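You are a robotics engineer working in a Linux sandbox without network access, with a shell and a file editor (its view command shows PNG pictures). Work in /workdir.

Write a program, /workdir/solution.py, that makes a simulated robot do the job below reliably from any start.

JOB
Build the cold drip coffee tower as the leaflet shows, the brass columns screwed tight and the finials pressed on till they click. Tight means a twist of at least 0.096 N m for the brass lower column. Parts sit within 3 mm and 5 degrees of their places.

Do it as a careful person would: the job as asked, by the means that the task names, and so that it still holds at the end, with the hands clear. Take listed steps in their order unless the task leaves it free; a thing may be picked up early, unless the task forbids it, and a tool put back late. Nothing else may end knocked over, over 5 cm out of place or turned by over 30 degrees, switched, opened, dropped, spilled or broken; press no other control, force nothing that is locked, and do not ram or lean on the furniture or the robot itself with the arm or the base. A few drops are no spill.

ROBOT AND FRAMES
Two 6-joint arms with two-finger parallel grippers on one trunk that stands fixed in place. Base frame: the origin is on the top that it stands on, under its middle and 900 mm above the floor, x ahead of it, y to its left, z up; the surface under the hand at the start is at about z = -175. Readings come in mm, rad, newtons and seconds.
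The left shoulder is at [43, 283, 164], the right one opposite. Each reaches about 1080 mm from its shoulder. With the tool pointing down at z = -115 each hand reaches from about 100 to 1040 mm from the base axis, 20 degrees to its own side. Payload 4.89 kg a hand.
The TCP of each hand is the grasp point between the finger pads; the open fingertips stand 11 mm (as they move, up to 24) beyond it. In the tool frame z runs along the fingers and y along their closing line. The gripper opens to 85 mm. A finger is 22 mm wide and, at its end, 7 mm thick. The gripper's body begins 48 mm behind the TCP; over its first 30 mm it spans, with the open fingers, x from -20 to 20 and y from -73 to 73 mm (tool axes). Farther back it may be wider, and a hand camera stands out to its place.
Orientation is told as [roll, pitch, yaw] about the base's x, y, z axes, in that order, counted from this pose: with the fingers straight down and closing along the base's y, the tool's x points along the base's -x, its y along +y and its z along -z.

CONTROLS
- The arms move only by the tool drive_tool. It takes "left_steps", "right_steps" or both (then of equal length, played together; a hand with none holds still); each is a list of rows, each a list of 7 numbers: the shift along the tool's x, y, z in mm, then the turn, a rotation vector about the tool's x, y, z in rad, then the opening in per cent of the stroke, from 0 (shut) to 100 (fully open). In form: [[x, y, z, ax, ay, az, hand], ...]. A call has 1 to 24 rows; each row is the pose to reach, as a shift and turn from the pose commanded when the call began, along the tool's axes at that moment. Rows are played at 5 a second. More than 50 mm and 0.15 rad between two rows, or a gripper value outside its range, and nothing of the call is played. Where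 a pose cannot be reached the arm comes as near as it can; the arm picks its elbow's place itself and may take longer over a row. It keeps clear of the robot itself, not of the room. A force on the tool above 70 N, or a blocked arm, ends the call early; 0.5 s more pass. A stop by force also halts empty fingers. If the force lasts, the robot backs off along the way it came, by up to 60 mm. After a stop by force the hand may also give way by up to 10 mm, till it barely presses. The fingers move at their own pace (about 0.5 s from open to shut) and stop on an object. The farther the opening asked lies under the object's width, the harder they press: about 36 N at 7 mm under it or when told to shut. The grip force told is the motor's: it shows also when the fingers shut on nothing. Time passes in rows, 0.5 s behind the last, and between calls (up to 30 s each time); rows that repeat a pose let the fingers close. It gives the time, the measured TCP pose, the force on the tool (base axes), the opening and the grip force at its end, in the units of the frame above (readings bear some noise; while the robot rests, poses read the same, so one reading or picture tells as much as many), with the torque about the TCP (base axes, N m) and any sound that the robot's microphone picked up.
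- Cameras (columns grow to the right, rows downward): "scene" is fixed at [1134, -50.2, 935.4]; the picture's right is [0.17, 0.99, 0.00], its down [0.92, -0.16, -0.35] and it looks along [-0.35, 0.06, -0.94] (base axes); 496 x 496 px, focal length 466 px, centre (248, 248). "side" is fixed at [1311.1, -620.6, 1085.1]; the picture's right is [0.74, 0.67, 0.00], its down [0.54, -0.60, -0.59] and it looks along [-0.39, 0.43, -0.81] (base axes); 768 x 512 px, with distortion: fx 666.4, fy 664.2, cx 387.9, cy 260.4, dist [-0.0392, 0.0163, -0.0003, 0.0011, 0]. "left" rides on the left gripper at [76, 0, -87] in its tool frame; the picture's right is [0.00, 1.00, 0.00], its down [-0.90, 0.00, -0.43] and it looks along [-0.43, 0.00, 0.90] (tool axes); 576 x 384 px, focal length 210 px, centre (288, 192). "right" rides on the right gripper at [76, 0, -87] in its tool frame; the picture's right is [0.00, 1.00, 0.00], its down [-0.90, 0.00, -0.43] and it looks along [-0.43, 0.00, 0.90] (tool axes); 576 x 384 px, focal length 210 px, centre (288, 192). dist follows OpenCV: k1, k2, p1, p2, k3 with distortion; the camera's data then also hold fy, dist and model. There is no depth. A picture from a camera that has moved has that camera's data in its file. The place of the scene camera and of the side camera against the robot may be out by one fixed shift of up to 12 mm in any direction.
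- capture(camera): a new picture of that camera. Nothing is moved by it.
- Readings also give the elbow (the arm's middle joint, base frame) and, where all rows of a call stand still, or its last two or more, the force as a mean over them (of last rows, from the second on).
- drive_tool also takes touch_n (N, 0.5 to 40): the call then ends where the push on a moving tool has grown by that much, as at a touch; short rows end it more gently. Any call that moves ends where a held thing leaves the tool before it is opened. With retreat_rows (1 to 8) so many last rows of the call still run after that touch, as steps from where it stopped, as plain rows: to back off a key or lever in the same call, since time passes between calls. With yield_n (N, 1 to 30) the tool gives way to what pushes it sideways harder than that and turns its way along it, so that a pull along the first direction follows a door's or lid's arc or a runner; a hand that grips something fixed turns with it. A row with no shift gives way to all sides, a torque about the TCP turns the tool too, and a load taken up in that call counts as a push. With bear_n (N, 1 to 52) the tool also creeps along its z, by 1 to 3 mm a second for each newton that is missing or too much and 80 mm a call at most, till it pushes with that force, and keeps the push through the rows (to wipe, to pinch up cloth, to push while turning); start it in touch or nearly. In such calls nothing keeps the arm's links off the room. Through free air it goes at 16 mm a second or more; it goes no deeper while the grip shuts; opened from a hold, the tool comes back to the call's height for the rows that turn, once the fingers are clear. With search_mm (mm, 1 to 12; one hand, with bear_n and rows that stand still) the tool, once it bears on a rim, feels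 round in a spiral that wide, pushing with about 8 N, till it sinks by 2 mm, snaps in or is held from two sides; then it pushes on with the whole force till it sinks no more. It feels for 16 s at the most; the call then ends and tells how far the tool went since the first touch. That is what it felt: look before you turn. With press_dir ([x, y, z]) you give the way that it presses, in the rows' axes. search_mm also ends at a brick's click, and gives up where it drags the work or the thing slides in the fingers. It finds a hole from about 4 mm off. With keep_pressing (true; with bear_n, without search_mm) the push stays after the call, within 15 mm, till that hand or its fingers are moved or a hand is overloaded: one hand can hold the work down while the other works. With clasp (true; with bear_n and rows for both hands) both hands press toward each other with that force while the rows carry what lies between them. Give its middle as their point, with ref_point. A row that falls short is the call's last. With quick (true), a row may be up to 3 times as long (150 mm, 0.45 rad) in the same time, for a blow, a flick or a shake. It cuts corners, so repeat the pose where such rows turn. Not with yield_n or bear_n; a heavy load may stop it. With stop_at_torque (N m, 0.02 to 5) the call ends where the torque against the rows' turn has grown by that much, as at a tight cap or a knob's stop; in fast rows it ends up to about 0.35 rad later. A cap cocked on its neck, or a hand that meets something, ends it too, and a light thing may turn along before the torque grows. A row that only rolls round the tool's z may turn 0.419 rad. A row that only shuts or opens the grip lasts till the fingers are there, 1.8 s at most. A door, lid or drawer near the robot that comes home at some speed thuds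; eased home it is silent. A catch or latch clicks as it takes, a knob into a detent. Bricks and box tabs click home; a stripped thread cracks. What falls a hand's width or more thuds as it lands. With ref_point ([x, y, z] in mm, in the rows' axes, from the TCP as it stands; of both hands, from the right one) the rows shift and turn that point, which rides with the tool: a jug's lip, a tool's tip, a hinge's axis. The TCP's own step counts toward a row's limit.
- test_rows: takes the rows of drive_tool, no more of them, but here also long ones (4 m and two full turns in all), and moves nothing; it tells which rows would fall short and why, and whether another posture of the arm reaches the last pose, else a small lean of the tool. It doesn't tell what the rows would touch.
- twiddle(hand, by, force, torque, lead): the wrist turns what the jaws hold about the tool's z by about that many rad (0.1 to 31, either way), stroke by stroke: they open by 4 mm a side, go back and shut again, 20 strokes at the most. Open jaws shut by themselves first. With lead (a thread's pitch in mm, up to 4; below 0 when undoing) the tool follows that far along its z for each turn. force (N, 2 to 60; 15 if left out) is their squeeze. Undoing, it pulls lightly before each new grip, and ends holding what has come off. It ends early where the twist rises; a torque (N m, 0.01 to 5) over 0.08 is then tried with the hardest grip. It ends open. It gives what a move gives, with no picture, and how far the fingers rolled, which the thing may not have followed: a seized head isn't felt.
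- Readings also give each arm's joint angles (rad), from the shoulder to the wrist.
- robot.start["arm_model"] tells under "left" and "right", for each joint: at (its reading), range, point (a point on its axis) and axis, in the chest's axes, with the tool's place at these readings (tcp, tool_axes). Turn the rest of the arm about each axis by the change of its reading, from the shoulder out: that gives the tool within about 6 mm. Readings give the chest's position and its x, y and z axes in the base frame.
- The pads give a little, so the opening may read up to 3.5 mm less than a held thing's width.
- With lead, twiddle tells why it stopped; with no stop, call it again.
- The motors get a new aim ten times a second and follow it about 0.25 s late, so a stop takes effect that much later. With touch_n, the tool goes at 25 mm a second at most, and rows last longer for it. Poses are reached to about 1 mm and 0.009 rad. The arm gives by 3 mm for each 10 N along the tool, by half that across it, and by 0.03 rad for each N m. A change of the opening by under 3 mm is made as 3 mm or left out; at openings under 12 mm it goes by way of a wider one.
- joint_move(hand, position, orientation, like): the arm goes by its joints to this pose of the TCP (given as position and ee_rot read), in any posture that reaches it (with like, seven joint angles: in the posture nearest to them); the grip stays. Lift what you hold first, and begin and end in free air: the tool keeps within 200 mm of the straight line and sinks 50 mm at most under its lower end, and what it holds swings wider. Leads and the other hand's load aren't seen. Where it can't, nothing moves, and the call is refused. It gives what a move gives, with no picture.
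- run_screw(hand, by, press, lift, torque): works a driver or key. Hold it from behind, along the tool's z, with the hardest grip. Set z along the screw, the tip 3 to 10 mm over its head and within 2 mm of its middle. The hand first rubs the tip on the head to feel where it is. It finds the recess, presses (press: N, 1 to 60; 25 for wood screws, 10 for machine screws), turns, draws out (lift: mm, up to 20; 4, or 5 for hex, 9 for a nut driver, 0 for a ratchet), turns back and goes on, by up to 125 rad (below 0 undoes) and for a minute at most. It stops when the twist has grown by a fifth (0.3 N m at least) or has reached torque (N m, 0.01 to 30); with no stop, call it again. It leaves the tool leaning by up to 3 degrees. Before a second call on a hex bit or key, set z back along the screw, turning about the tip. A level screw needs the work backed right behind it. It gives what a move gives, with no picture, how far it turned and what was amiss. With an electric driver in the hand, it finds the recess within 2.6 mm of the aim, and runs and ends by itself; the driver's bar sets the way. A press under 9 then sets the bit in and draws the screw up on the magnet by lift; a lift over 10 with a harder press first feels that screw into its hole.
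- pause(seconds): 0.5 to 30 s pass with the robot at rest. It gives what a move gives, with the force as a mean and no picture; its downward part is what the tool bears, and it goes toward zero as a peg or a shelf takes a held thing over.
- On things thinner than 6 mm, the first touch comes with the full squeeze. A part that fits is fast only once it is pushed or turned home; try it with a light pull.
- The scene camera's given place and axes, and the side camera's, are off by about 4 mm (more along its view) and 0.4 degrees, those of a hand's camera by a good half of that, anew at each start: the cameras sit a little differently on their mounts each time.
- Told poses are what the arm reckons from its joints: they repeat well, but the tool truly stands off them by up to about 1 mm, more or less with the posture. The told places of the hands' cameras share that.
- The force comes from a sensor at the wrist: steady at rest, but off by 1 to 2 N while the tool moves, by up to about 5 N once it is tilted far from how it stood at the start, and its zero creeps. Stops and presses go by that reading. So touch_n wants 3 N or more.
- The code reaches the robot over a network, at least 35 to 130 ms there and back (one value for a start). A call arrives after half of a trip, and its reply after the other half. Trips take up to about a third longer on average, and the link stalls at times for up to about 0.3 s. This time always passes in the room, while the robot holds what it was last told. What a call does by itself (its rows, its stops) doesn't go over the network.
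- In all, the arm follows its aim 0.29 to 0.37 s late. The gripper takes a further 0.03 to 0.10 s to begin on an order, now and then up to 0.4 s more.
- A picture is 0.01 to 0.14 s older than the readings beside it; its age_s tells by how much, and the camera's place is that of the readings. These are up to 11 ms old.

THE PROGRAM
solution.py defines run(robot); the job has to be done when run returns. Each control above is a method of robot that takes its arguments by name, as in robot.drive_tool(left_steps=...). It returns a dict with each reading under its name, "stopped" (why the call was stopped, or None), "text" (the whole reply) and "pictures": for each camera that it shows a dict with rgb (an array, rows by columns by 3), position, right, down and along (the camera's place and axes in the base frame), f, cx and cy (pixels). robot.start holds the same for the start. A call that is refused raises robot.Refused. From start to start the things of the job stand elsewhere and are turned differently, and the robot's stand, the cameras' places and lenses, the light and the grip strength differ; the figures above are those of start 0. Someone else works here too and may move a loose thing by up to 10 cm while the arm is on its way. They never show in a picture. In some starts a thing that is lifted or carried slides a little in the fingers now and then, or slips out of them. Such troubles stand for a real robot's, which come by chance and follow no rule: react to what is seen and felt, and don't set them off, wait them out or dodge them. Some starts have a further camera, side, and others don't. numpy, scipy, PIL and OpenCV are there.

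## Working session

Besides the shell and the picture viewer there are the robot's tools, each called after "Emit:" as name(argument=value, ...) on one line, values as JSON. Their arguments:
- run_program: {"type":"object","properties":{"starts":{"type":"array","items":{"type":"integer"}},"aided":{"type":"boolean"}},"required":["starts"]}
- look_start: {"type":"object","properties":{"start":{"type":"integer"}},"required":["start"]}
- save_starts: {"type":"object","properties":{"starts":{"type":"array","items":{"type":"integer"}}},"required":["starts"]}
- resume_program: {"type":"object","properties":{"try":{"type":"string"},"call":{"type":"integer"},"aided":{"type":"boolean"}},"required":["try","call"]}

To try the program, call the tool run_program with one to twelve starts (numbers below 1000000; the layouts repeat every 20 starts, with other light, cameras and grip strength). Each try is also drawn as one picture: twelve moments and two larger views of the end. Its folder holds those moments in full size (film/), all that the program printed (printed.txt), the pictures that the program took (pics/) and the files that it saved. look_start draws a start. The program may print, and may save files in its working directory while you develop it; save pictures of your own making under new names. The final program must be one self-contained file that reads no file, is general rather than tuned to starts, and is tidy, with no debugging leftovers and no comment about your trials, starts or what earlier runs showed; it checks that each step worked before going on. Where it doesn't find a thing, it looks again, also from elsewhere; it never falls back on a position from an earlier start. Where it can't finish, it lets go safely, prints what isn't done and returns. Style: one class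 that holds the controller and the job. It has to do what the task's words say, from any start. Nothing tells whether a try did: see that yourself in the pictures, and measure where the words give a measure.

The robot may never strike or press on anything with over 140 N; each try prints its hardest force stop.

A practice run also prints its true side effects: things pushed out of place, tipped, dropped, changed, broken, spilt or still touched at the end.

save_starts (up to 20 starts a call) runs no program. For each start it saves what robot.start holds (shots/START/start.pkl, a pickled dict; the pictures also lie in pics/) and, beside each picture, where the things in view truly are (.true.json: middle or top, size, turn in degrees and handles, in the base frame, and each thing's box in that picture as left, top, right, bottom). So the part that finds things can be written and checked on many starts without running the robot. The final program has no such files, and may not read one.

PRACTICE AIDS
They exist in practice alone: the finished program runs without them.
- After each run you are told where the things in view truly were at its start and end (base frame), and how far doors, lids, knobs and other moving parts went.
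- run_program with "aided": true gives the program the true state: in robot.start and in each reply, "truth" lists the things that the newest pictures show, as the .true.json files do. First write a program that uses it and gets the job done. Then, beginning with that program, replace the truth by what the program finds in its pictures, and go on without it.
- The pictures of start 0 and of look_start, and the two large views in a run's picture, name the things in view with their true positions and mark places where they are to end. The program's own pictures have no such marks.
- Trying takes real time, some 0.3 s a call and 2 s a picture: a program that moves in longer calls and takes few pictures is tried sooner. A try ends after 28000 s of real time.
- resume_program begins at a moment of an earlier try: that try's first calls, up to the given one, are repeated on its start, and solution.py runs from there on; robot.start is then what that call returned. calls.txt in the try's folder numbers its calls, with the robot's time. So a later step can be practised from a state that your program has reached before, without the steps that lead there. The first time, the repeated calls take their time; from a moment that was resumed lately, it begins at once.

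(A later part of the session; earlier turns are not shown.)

View /tmp/a.png

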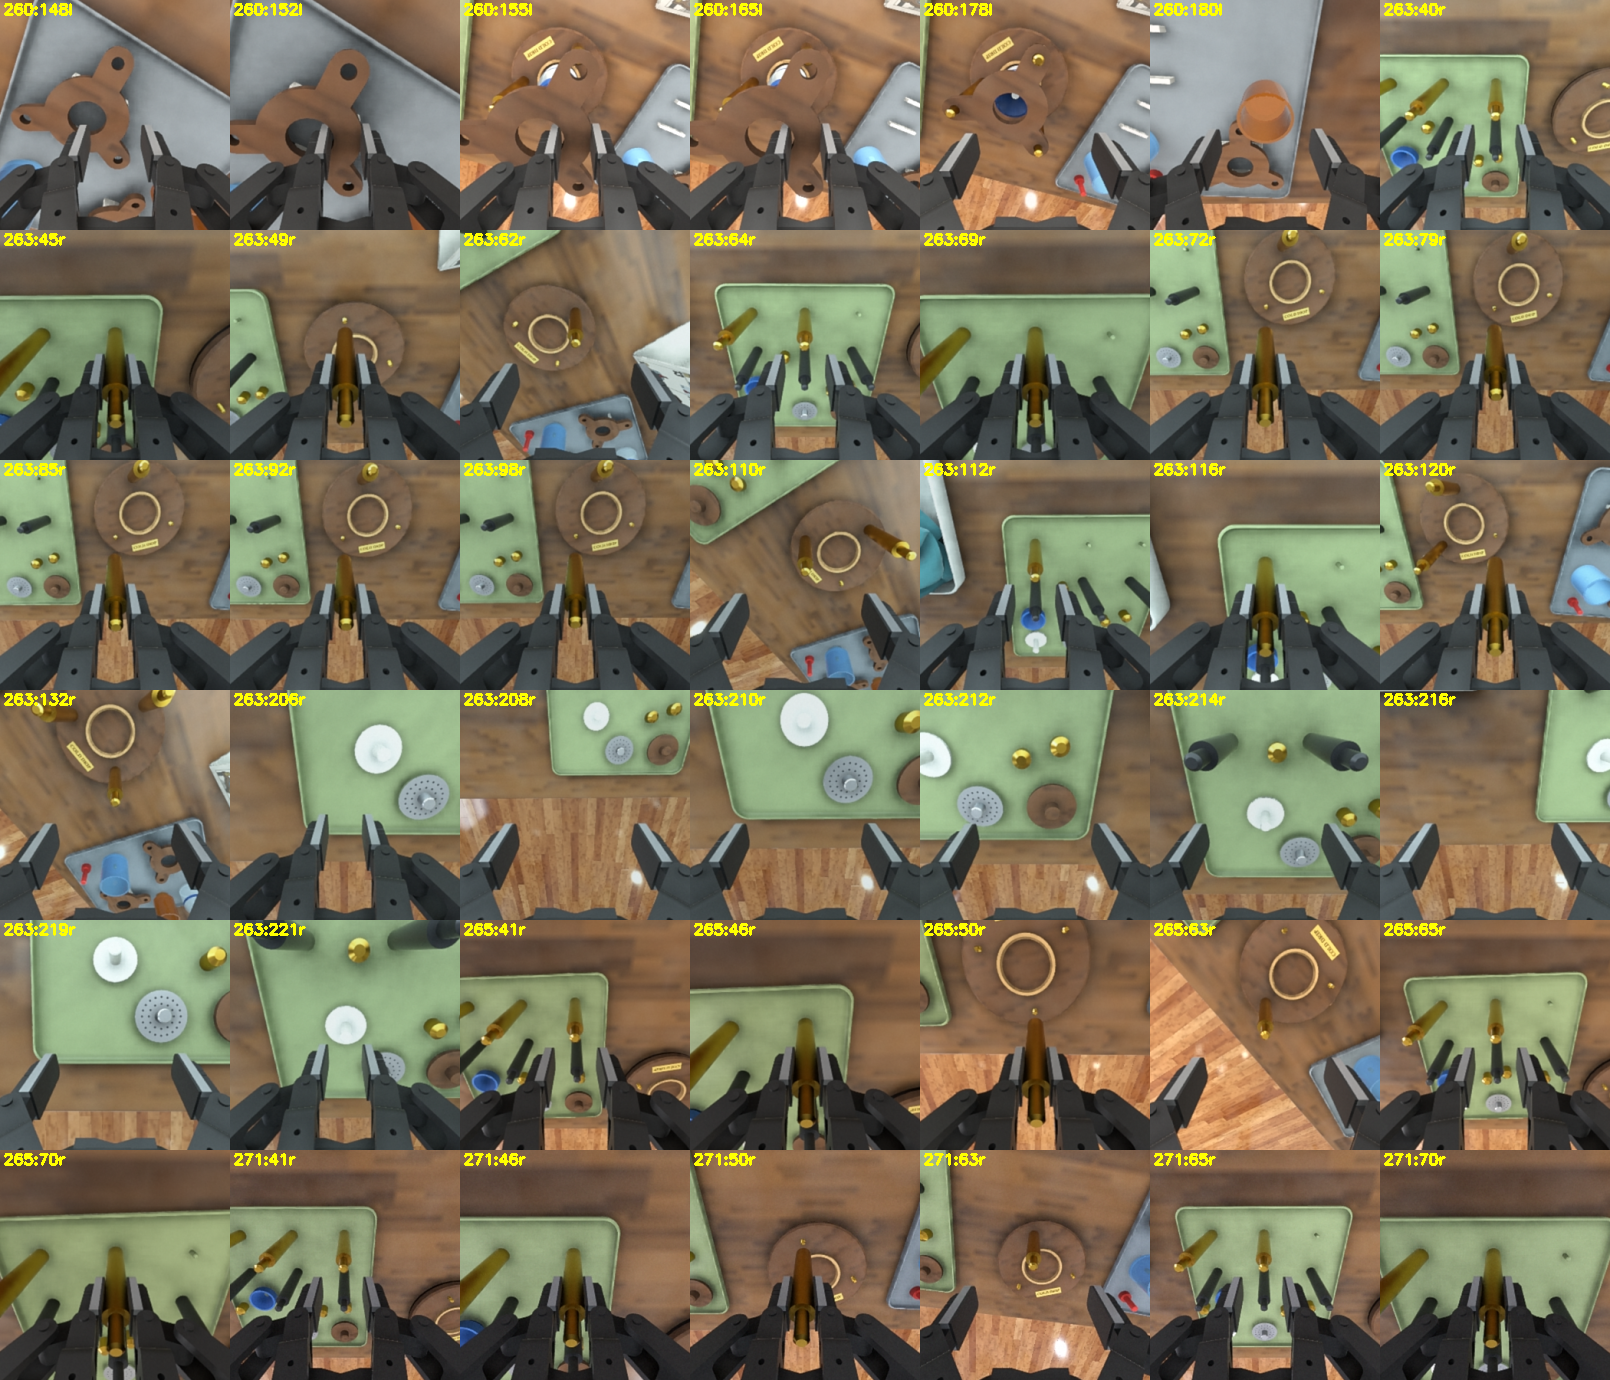

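View /tmp/b.png

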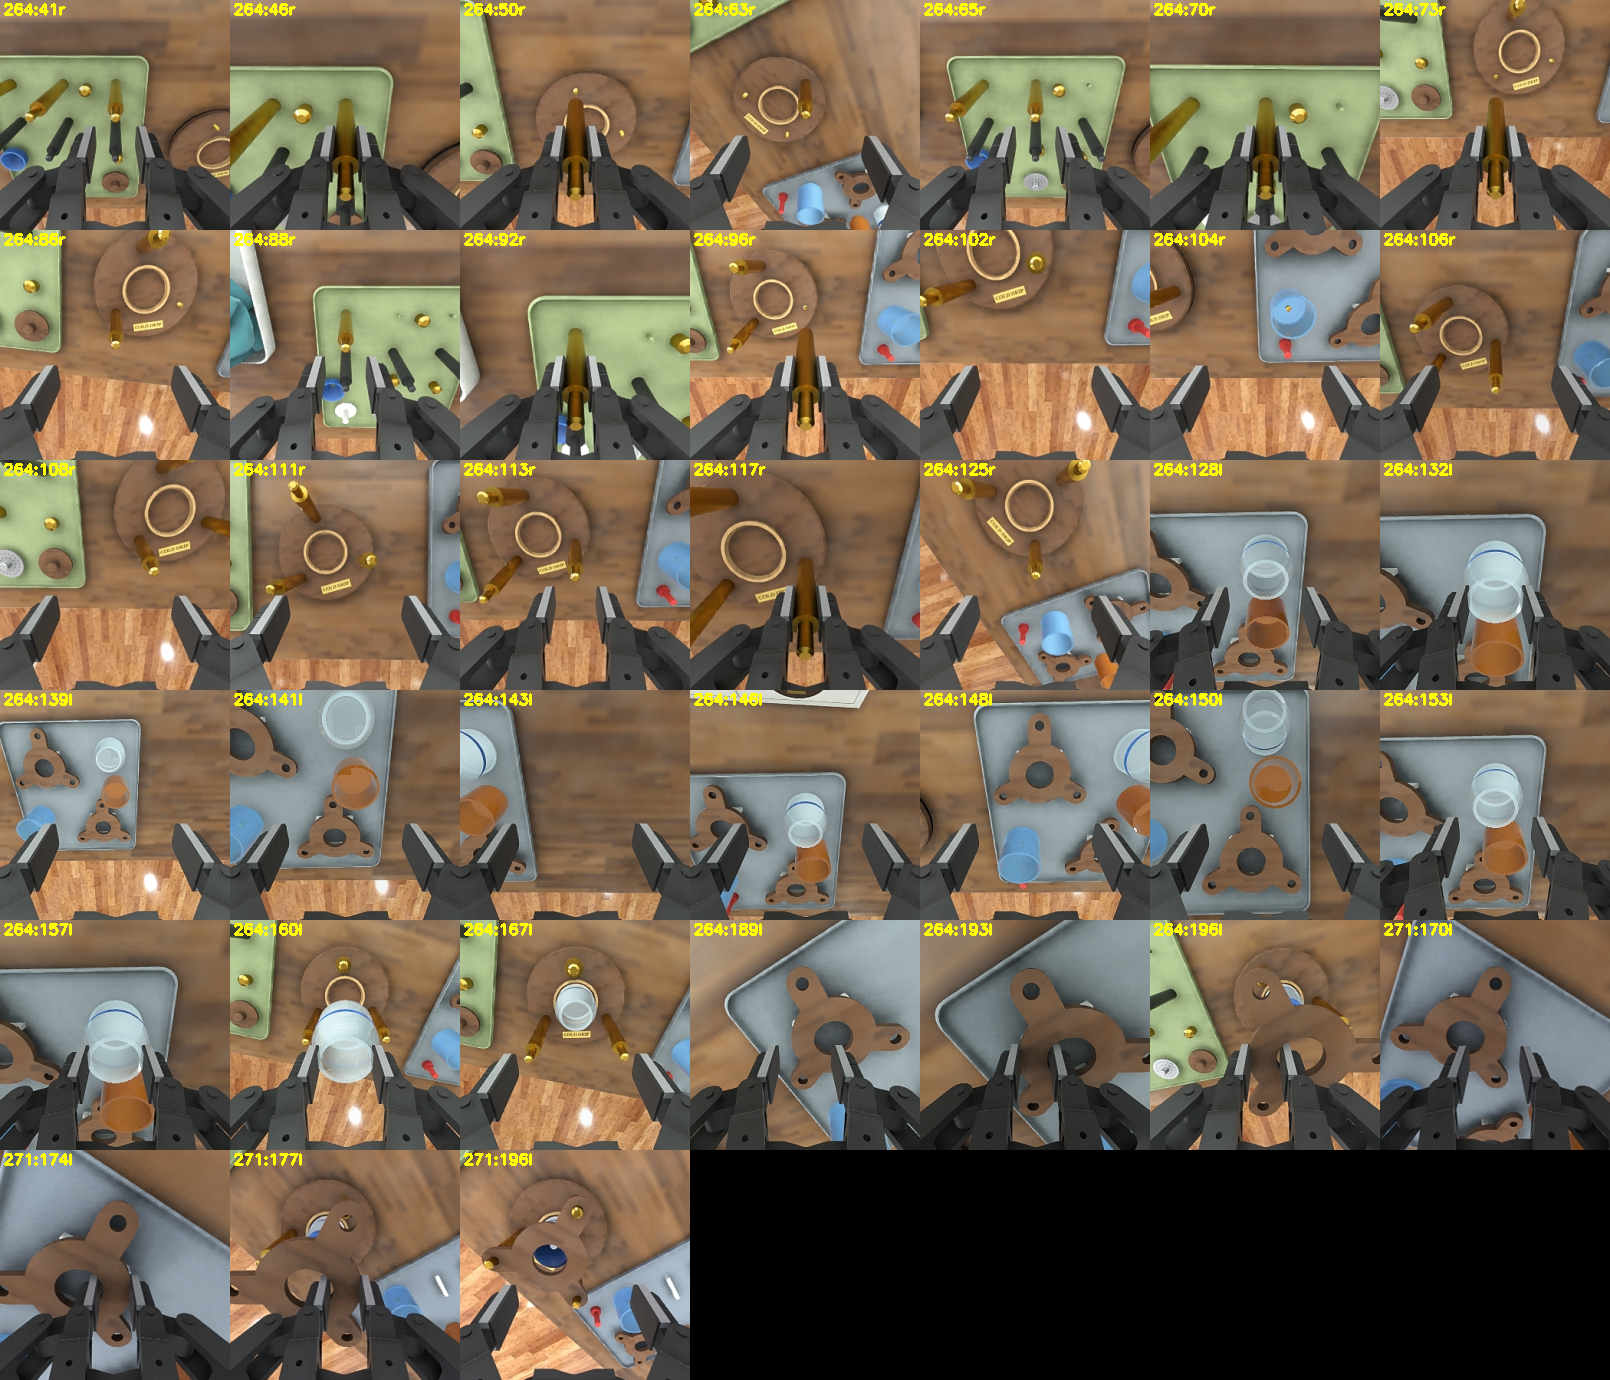

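View /tmp/c.png

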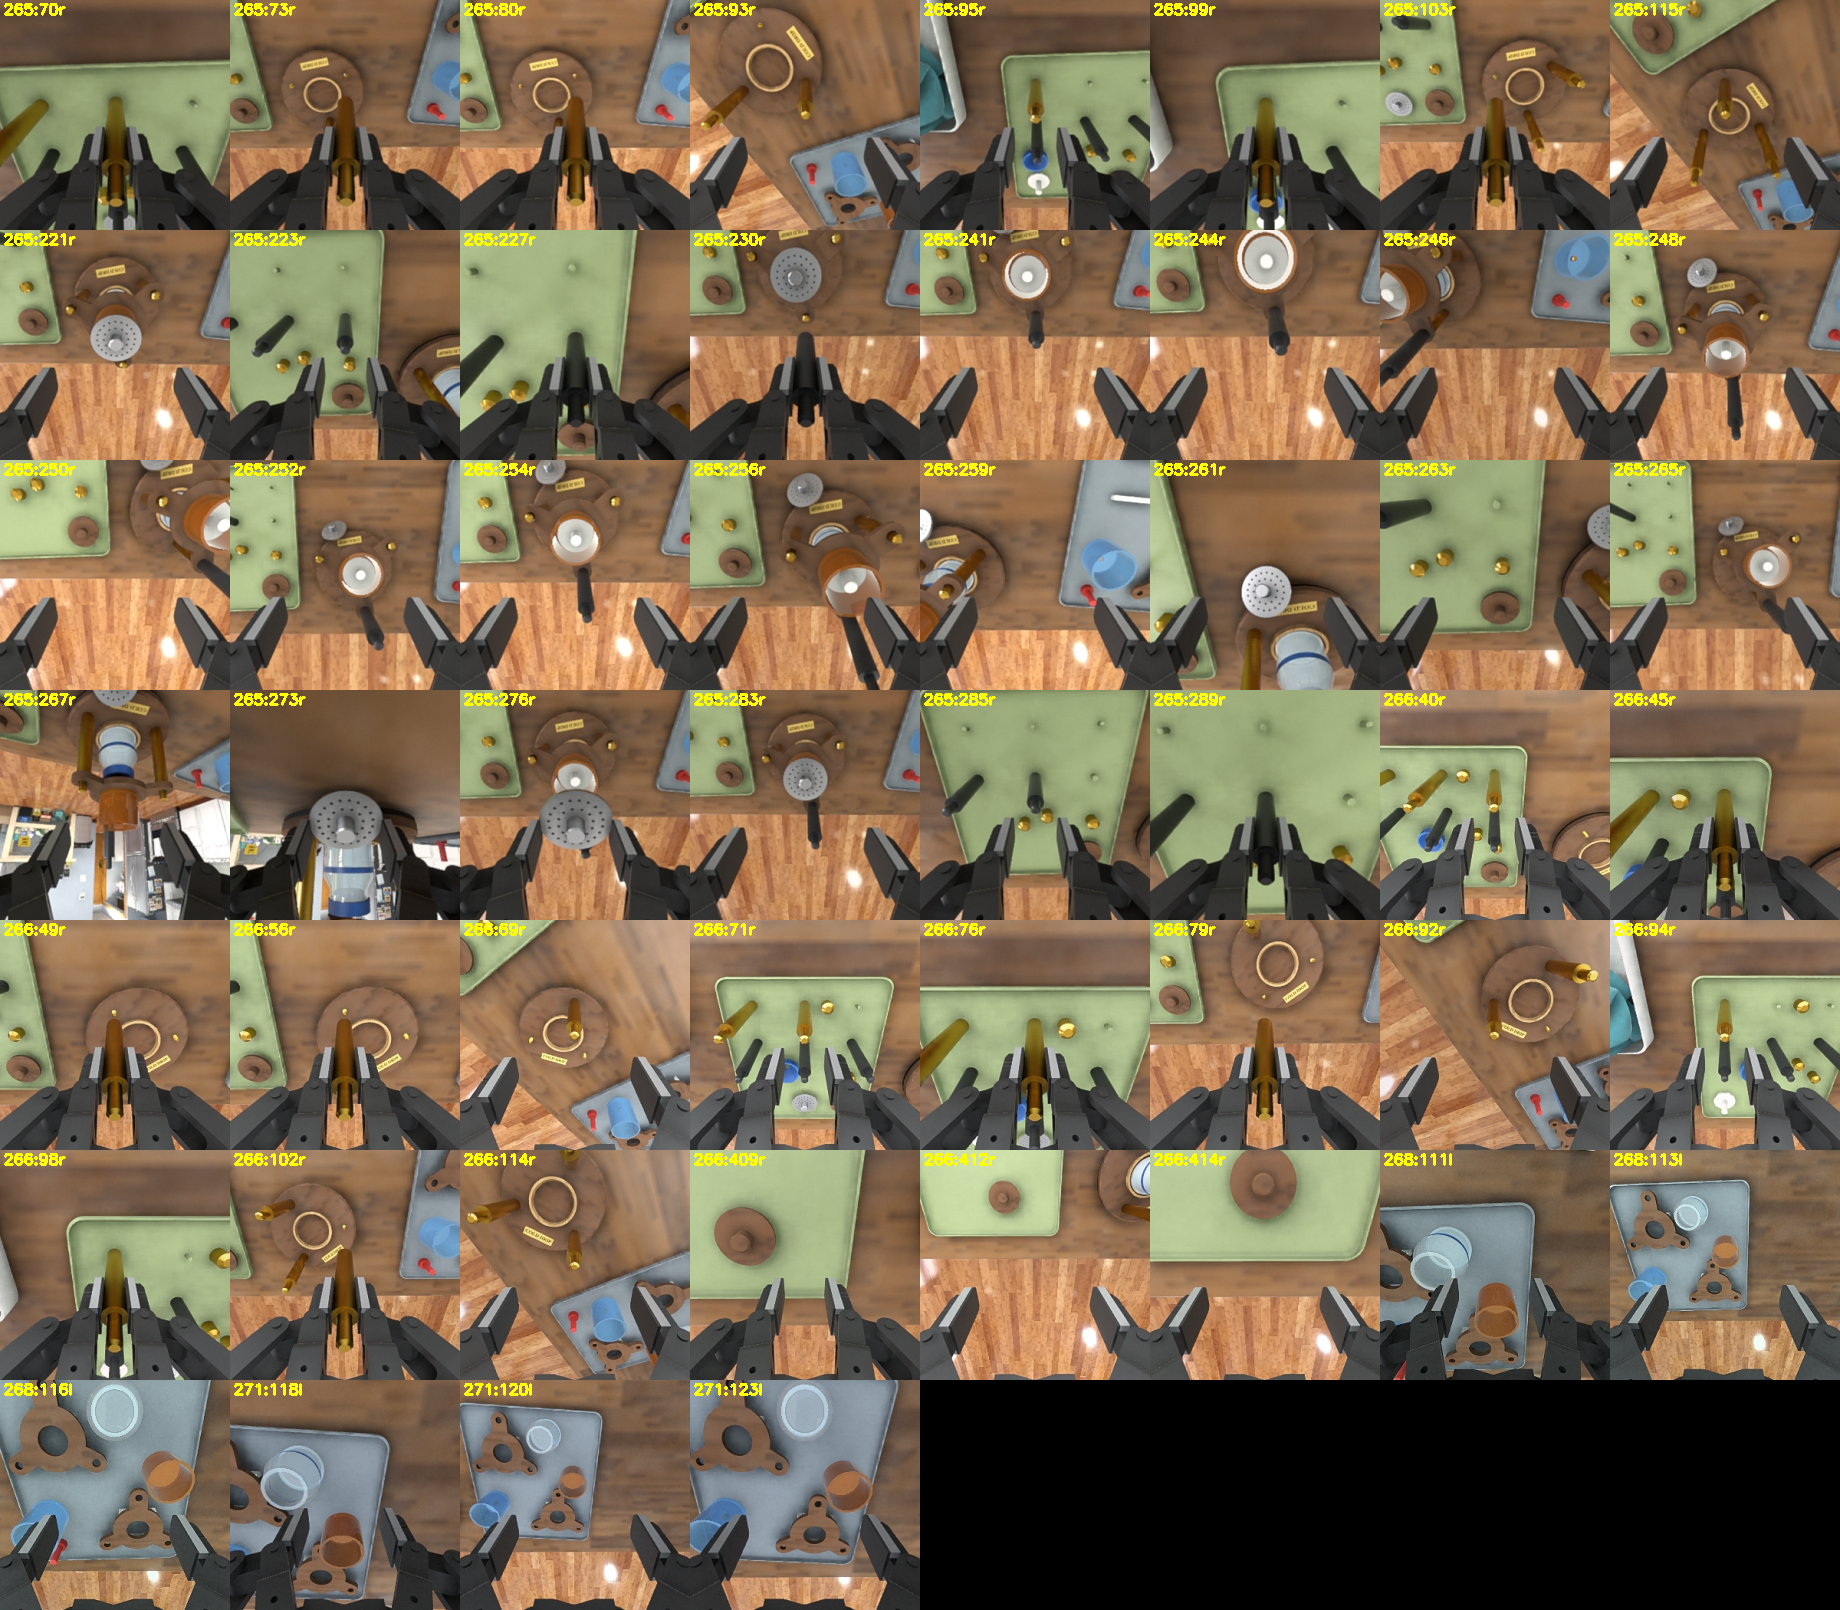

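View /tmp/d.png

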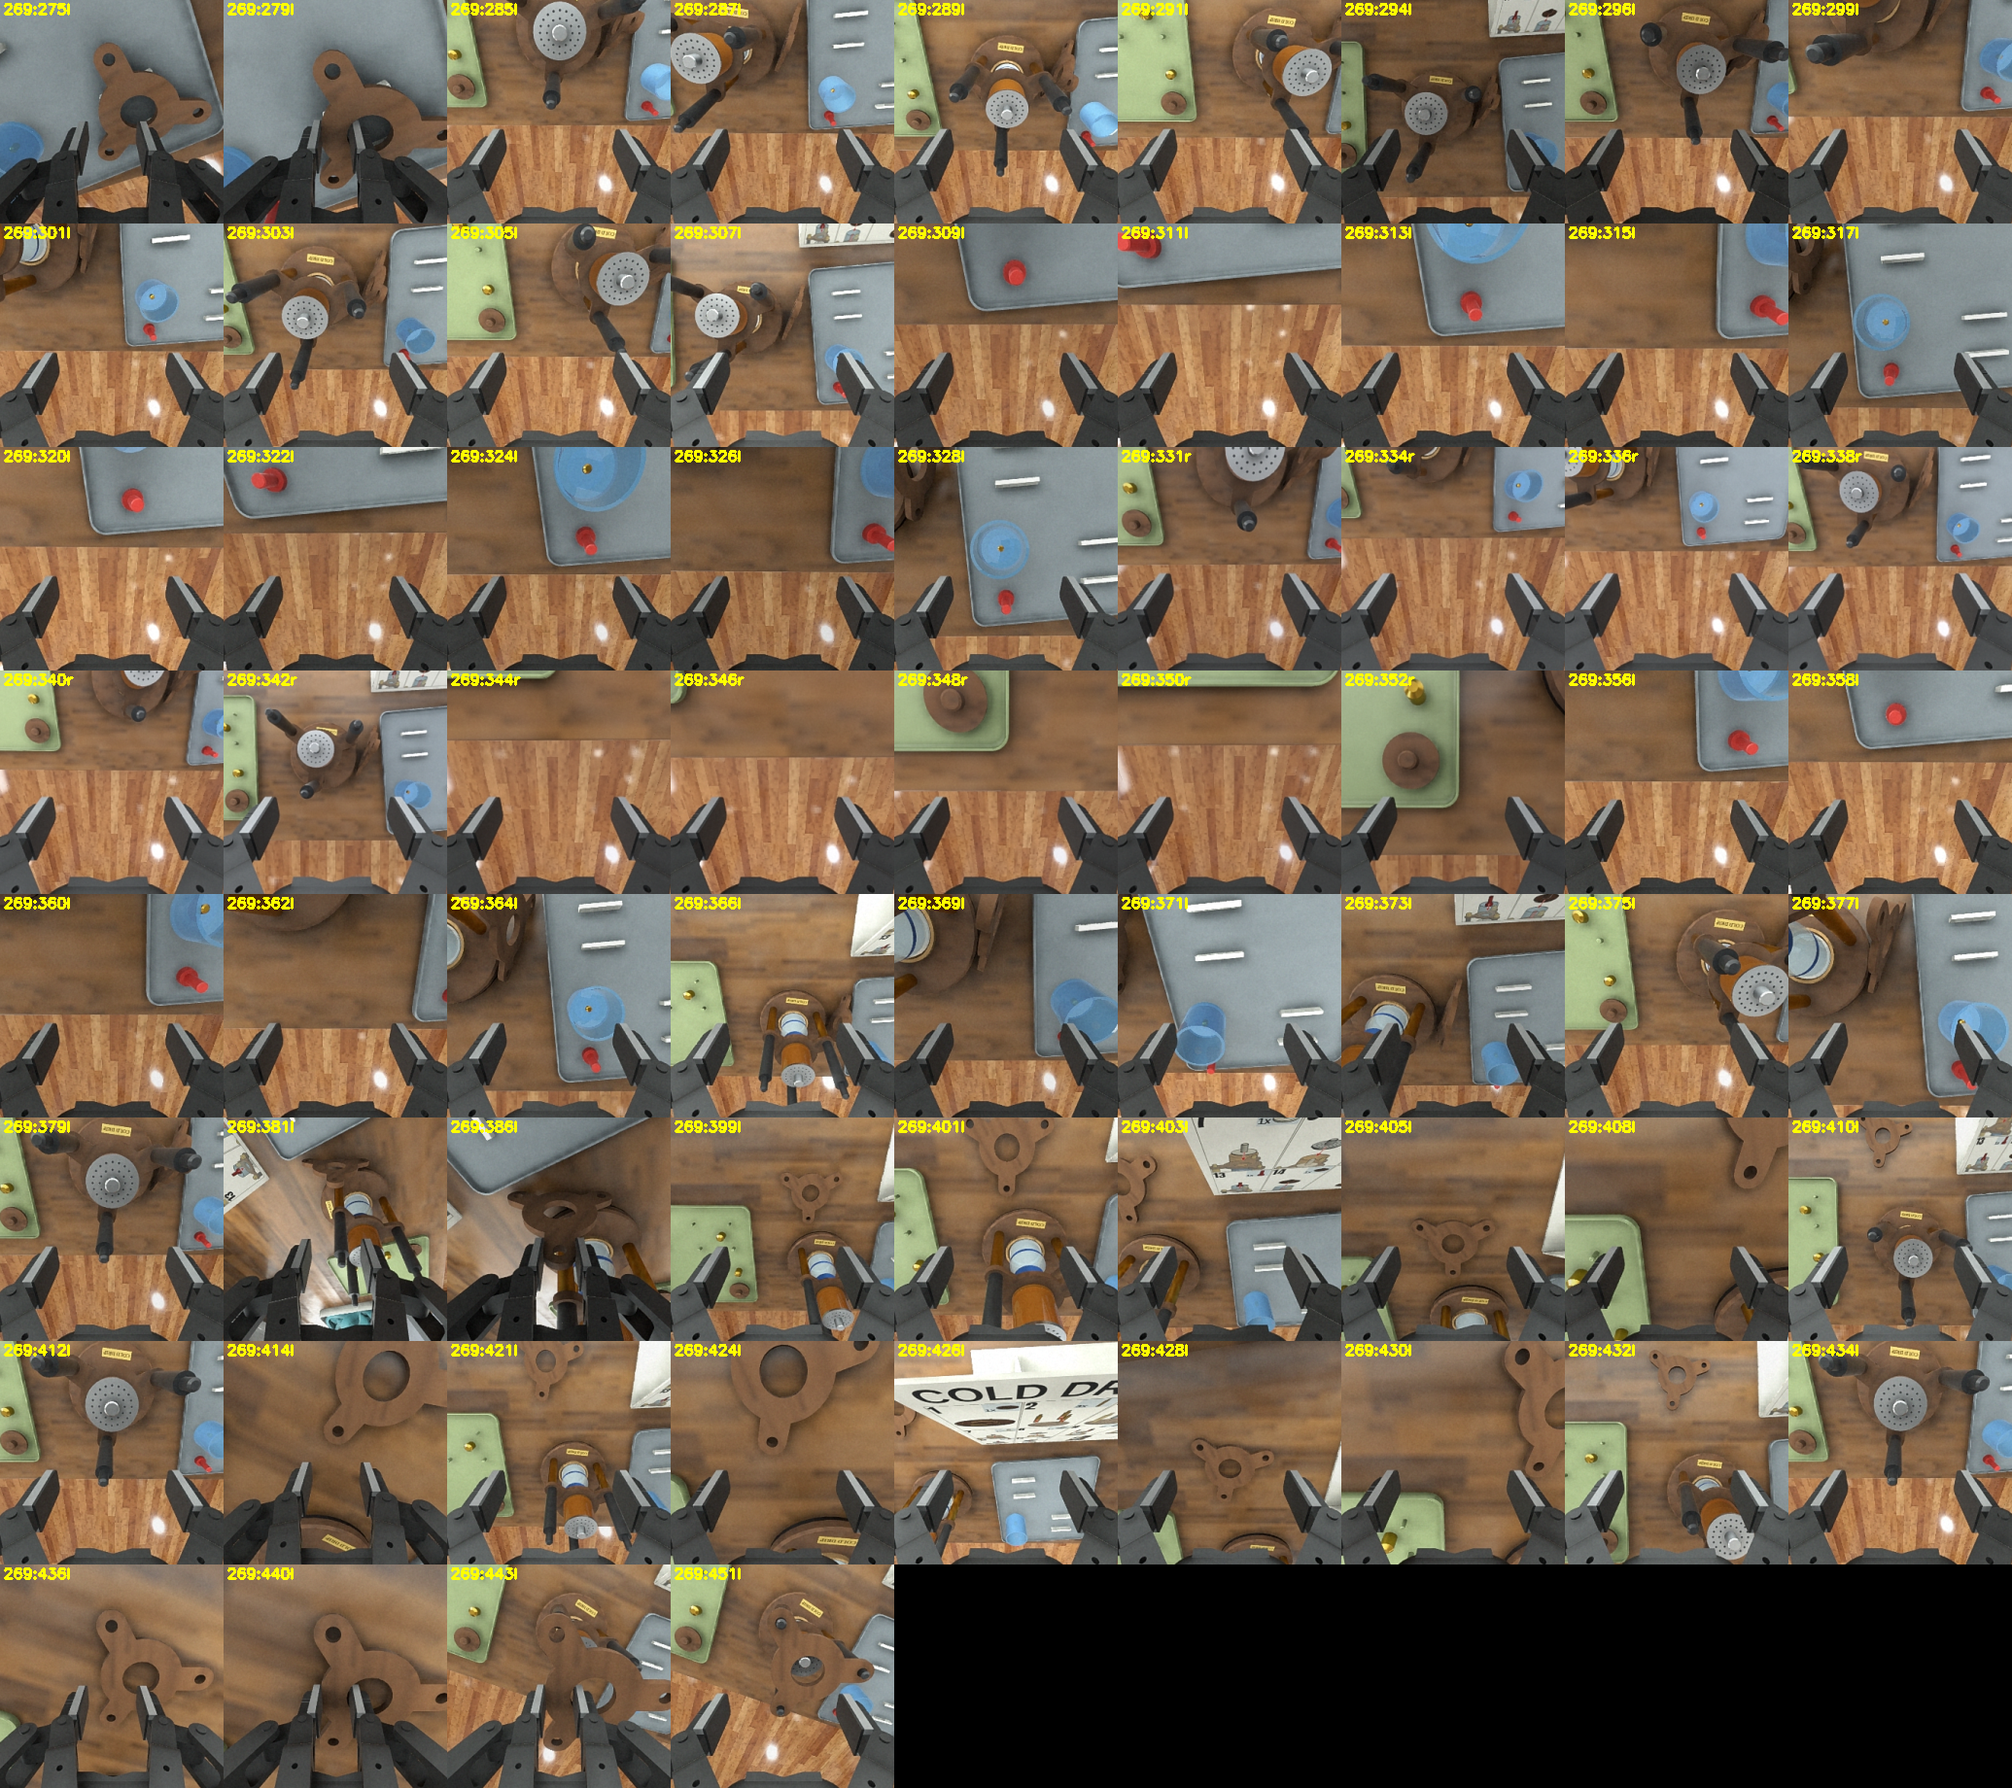

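```bash
cd /workdir && md5sum solution.py runs/056_start260/solution.py runs/056_start271/solution.py; grep -c -E "DBG|_Proxy|pickle|truth|open\(" solution.py; grep -c "^class " solution.py; cat runs/056_start2*/printed.txt | sort | uniq -c | cut -c1-120
```

```text
0ef903cd7e0c98a1d53d67a4d03e56dc  solution.py
0ef903cd7e0c98a1d53d67a4d03e56dc  runs/056_start260/solution.py
0ef903cd7e0c98a1d53d67a4d03e56dc  runs/056_start271/solution.py
0
1
     12 The tower is built.
```

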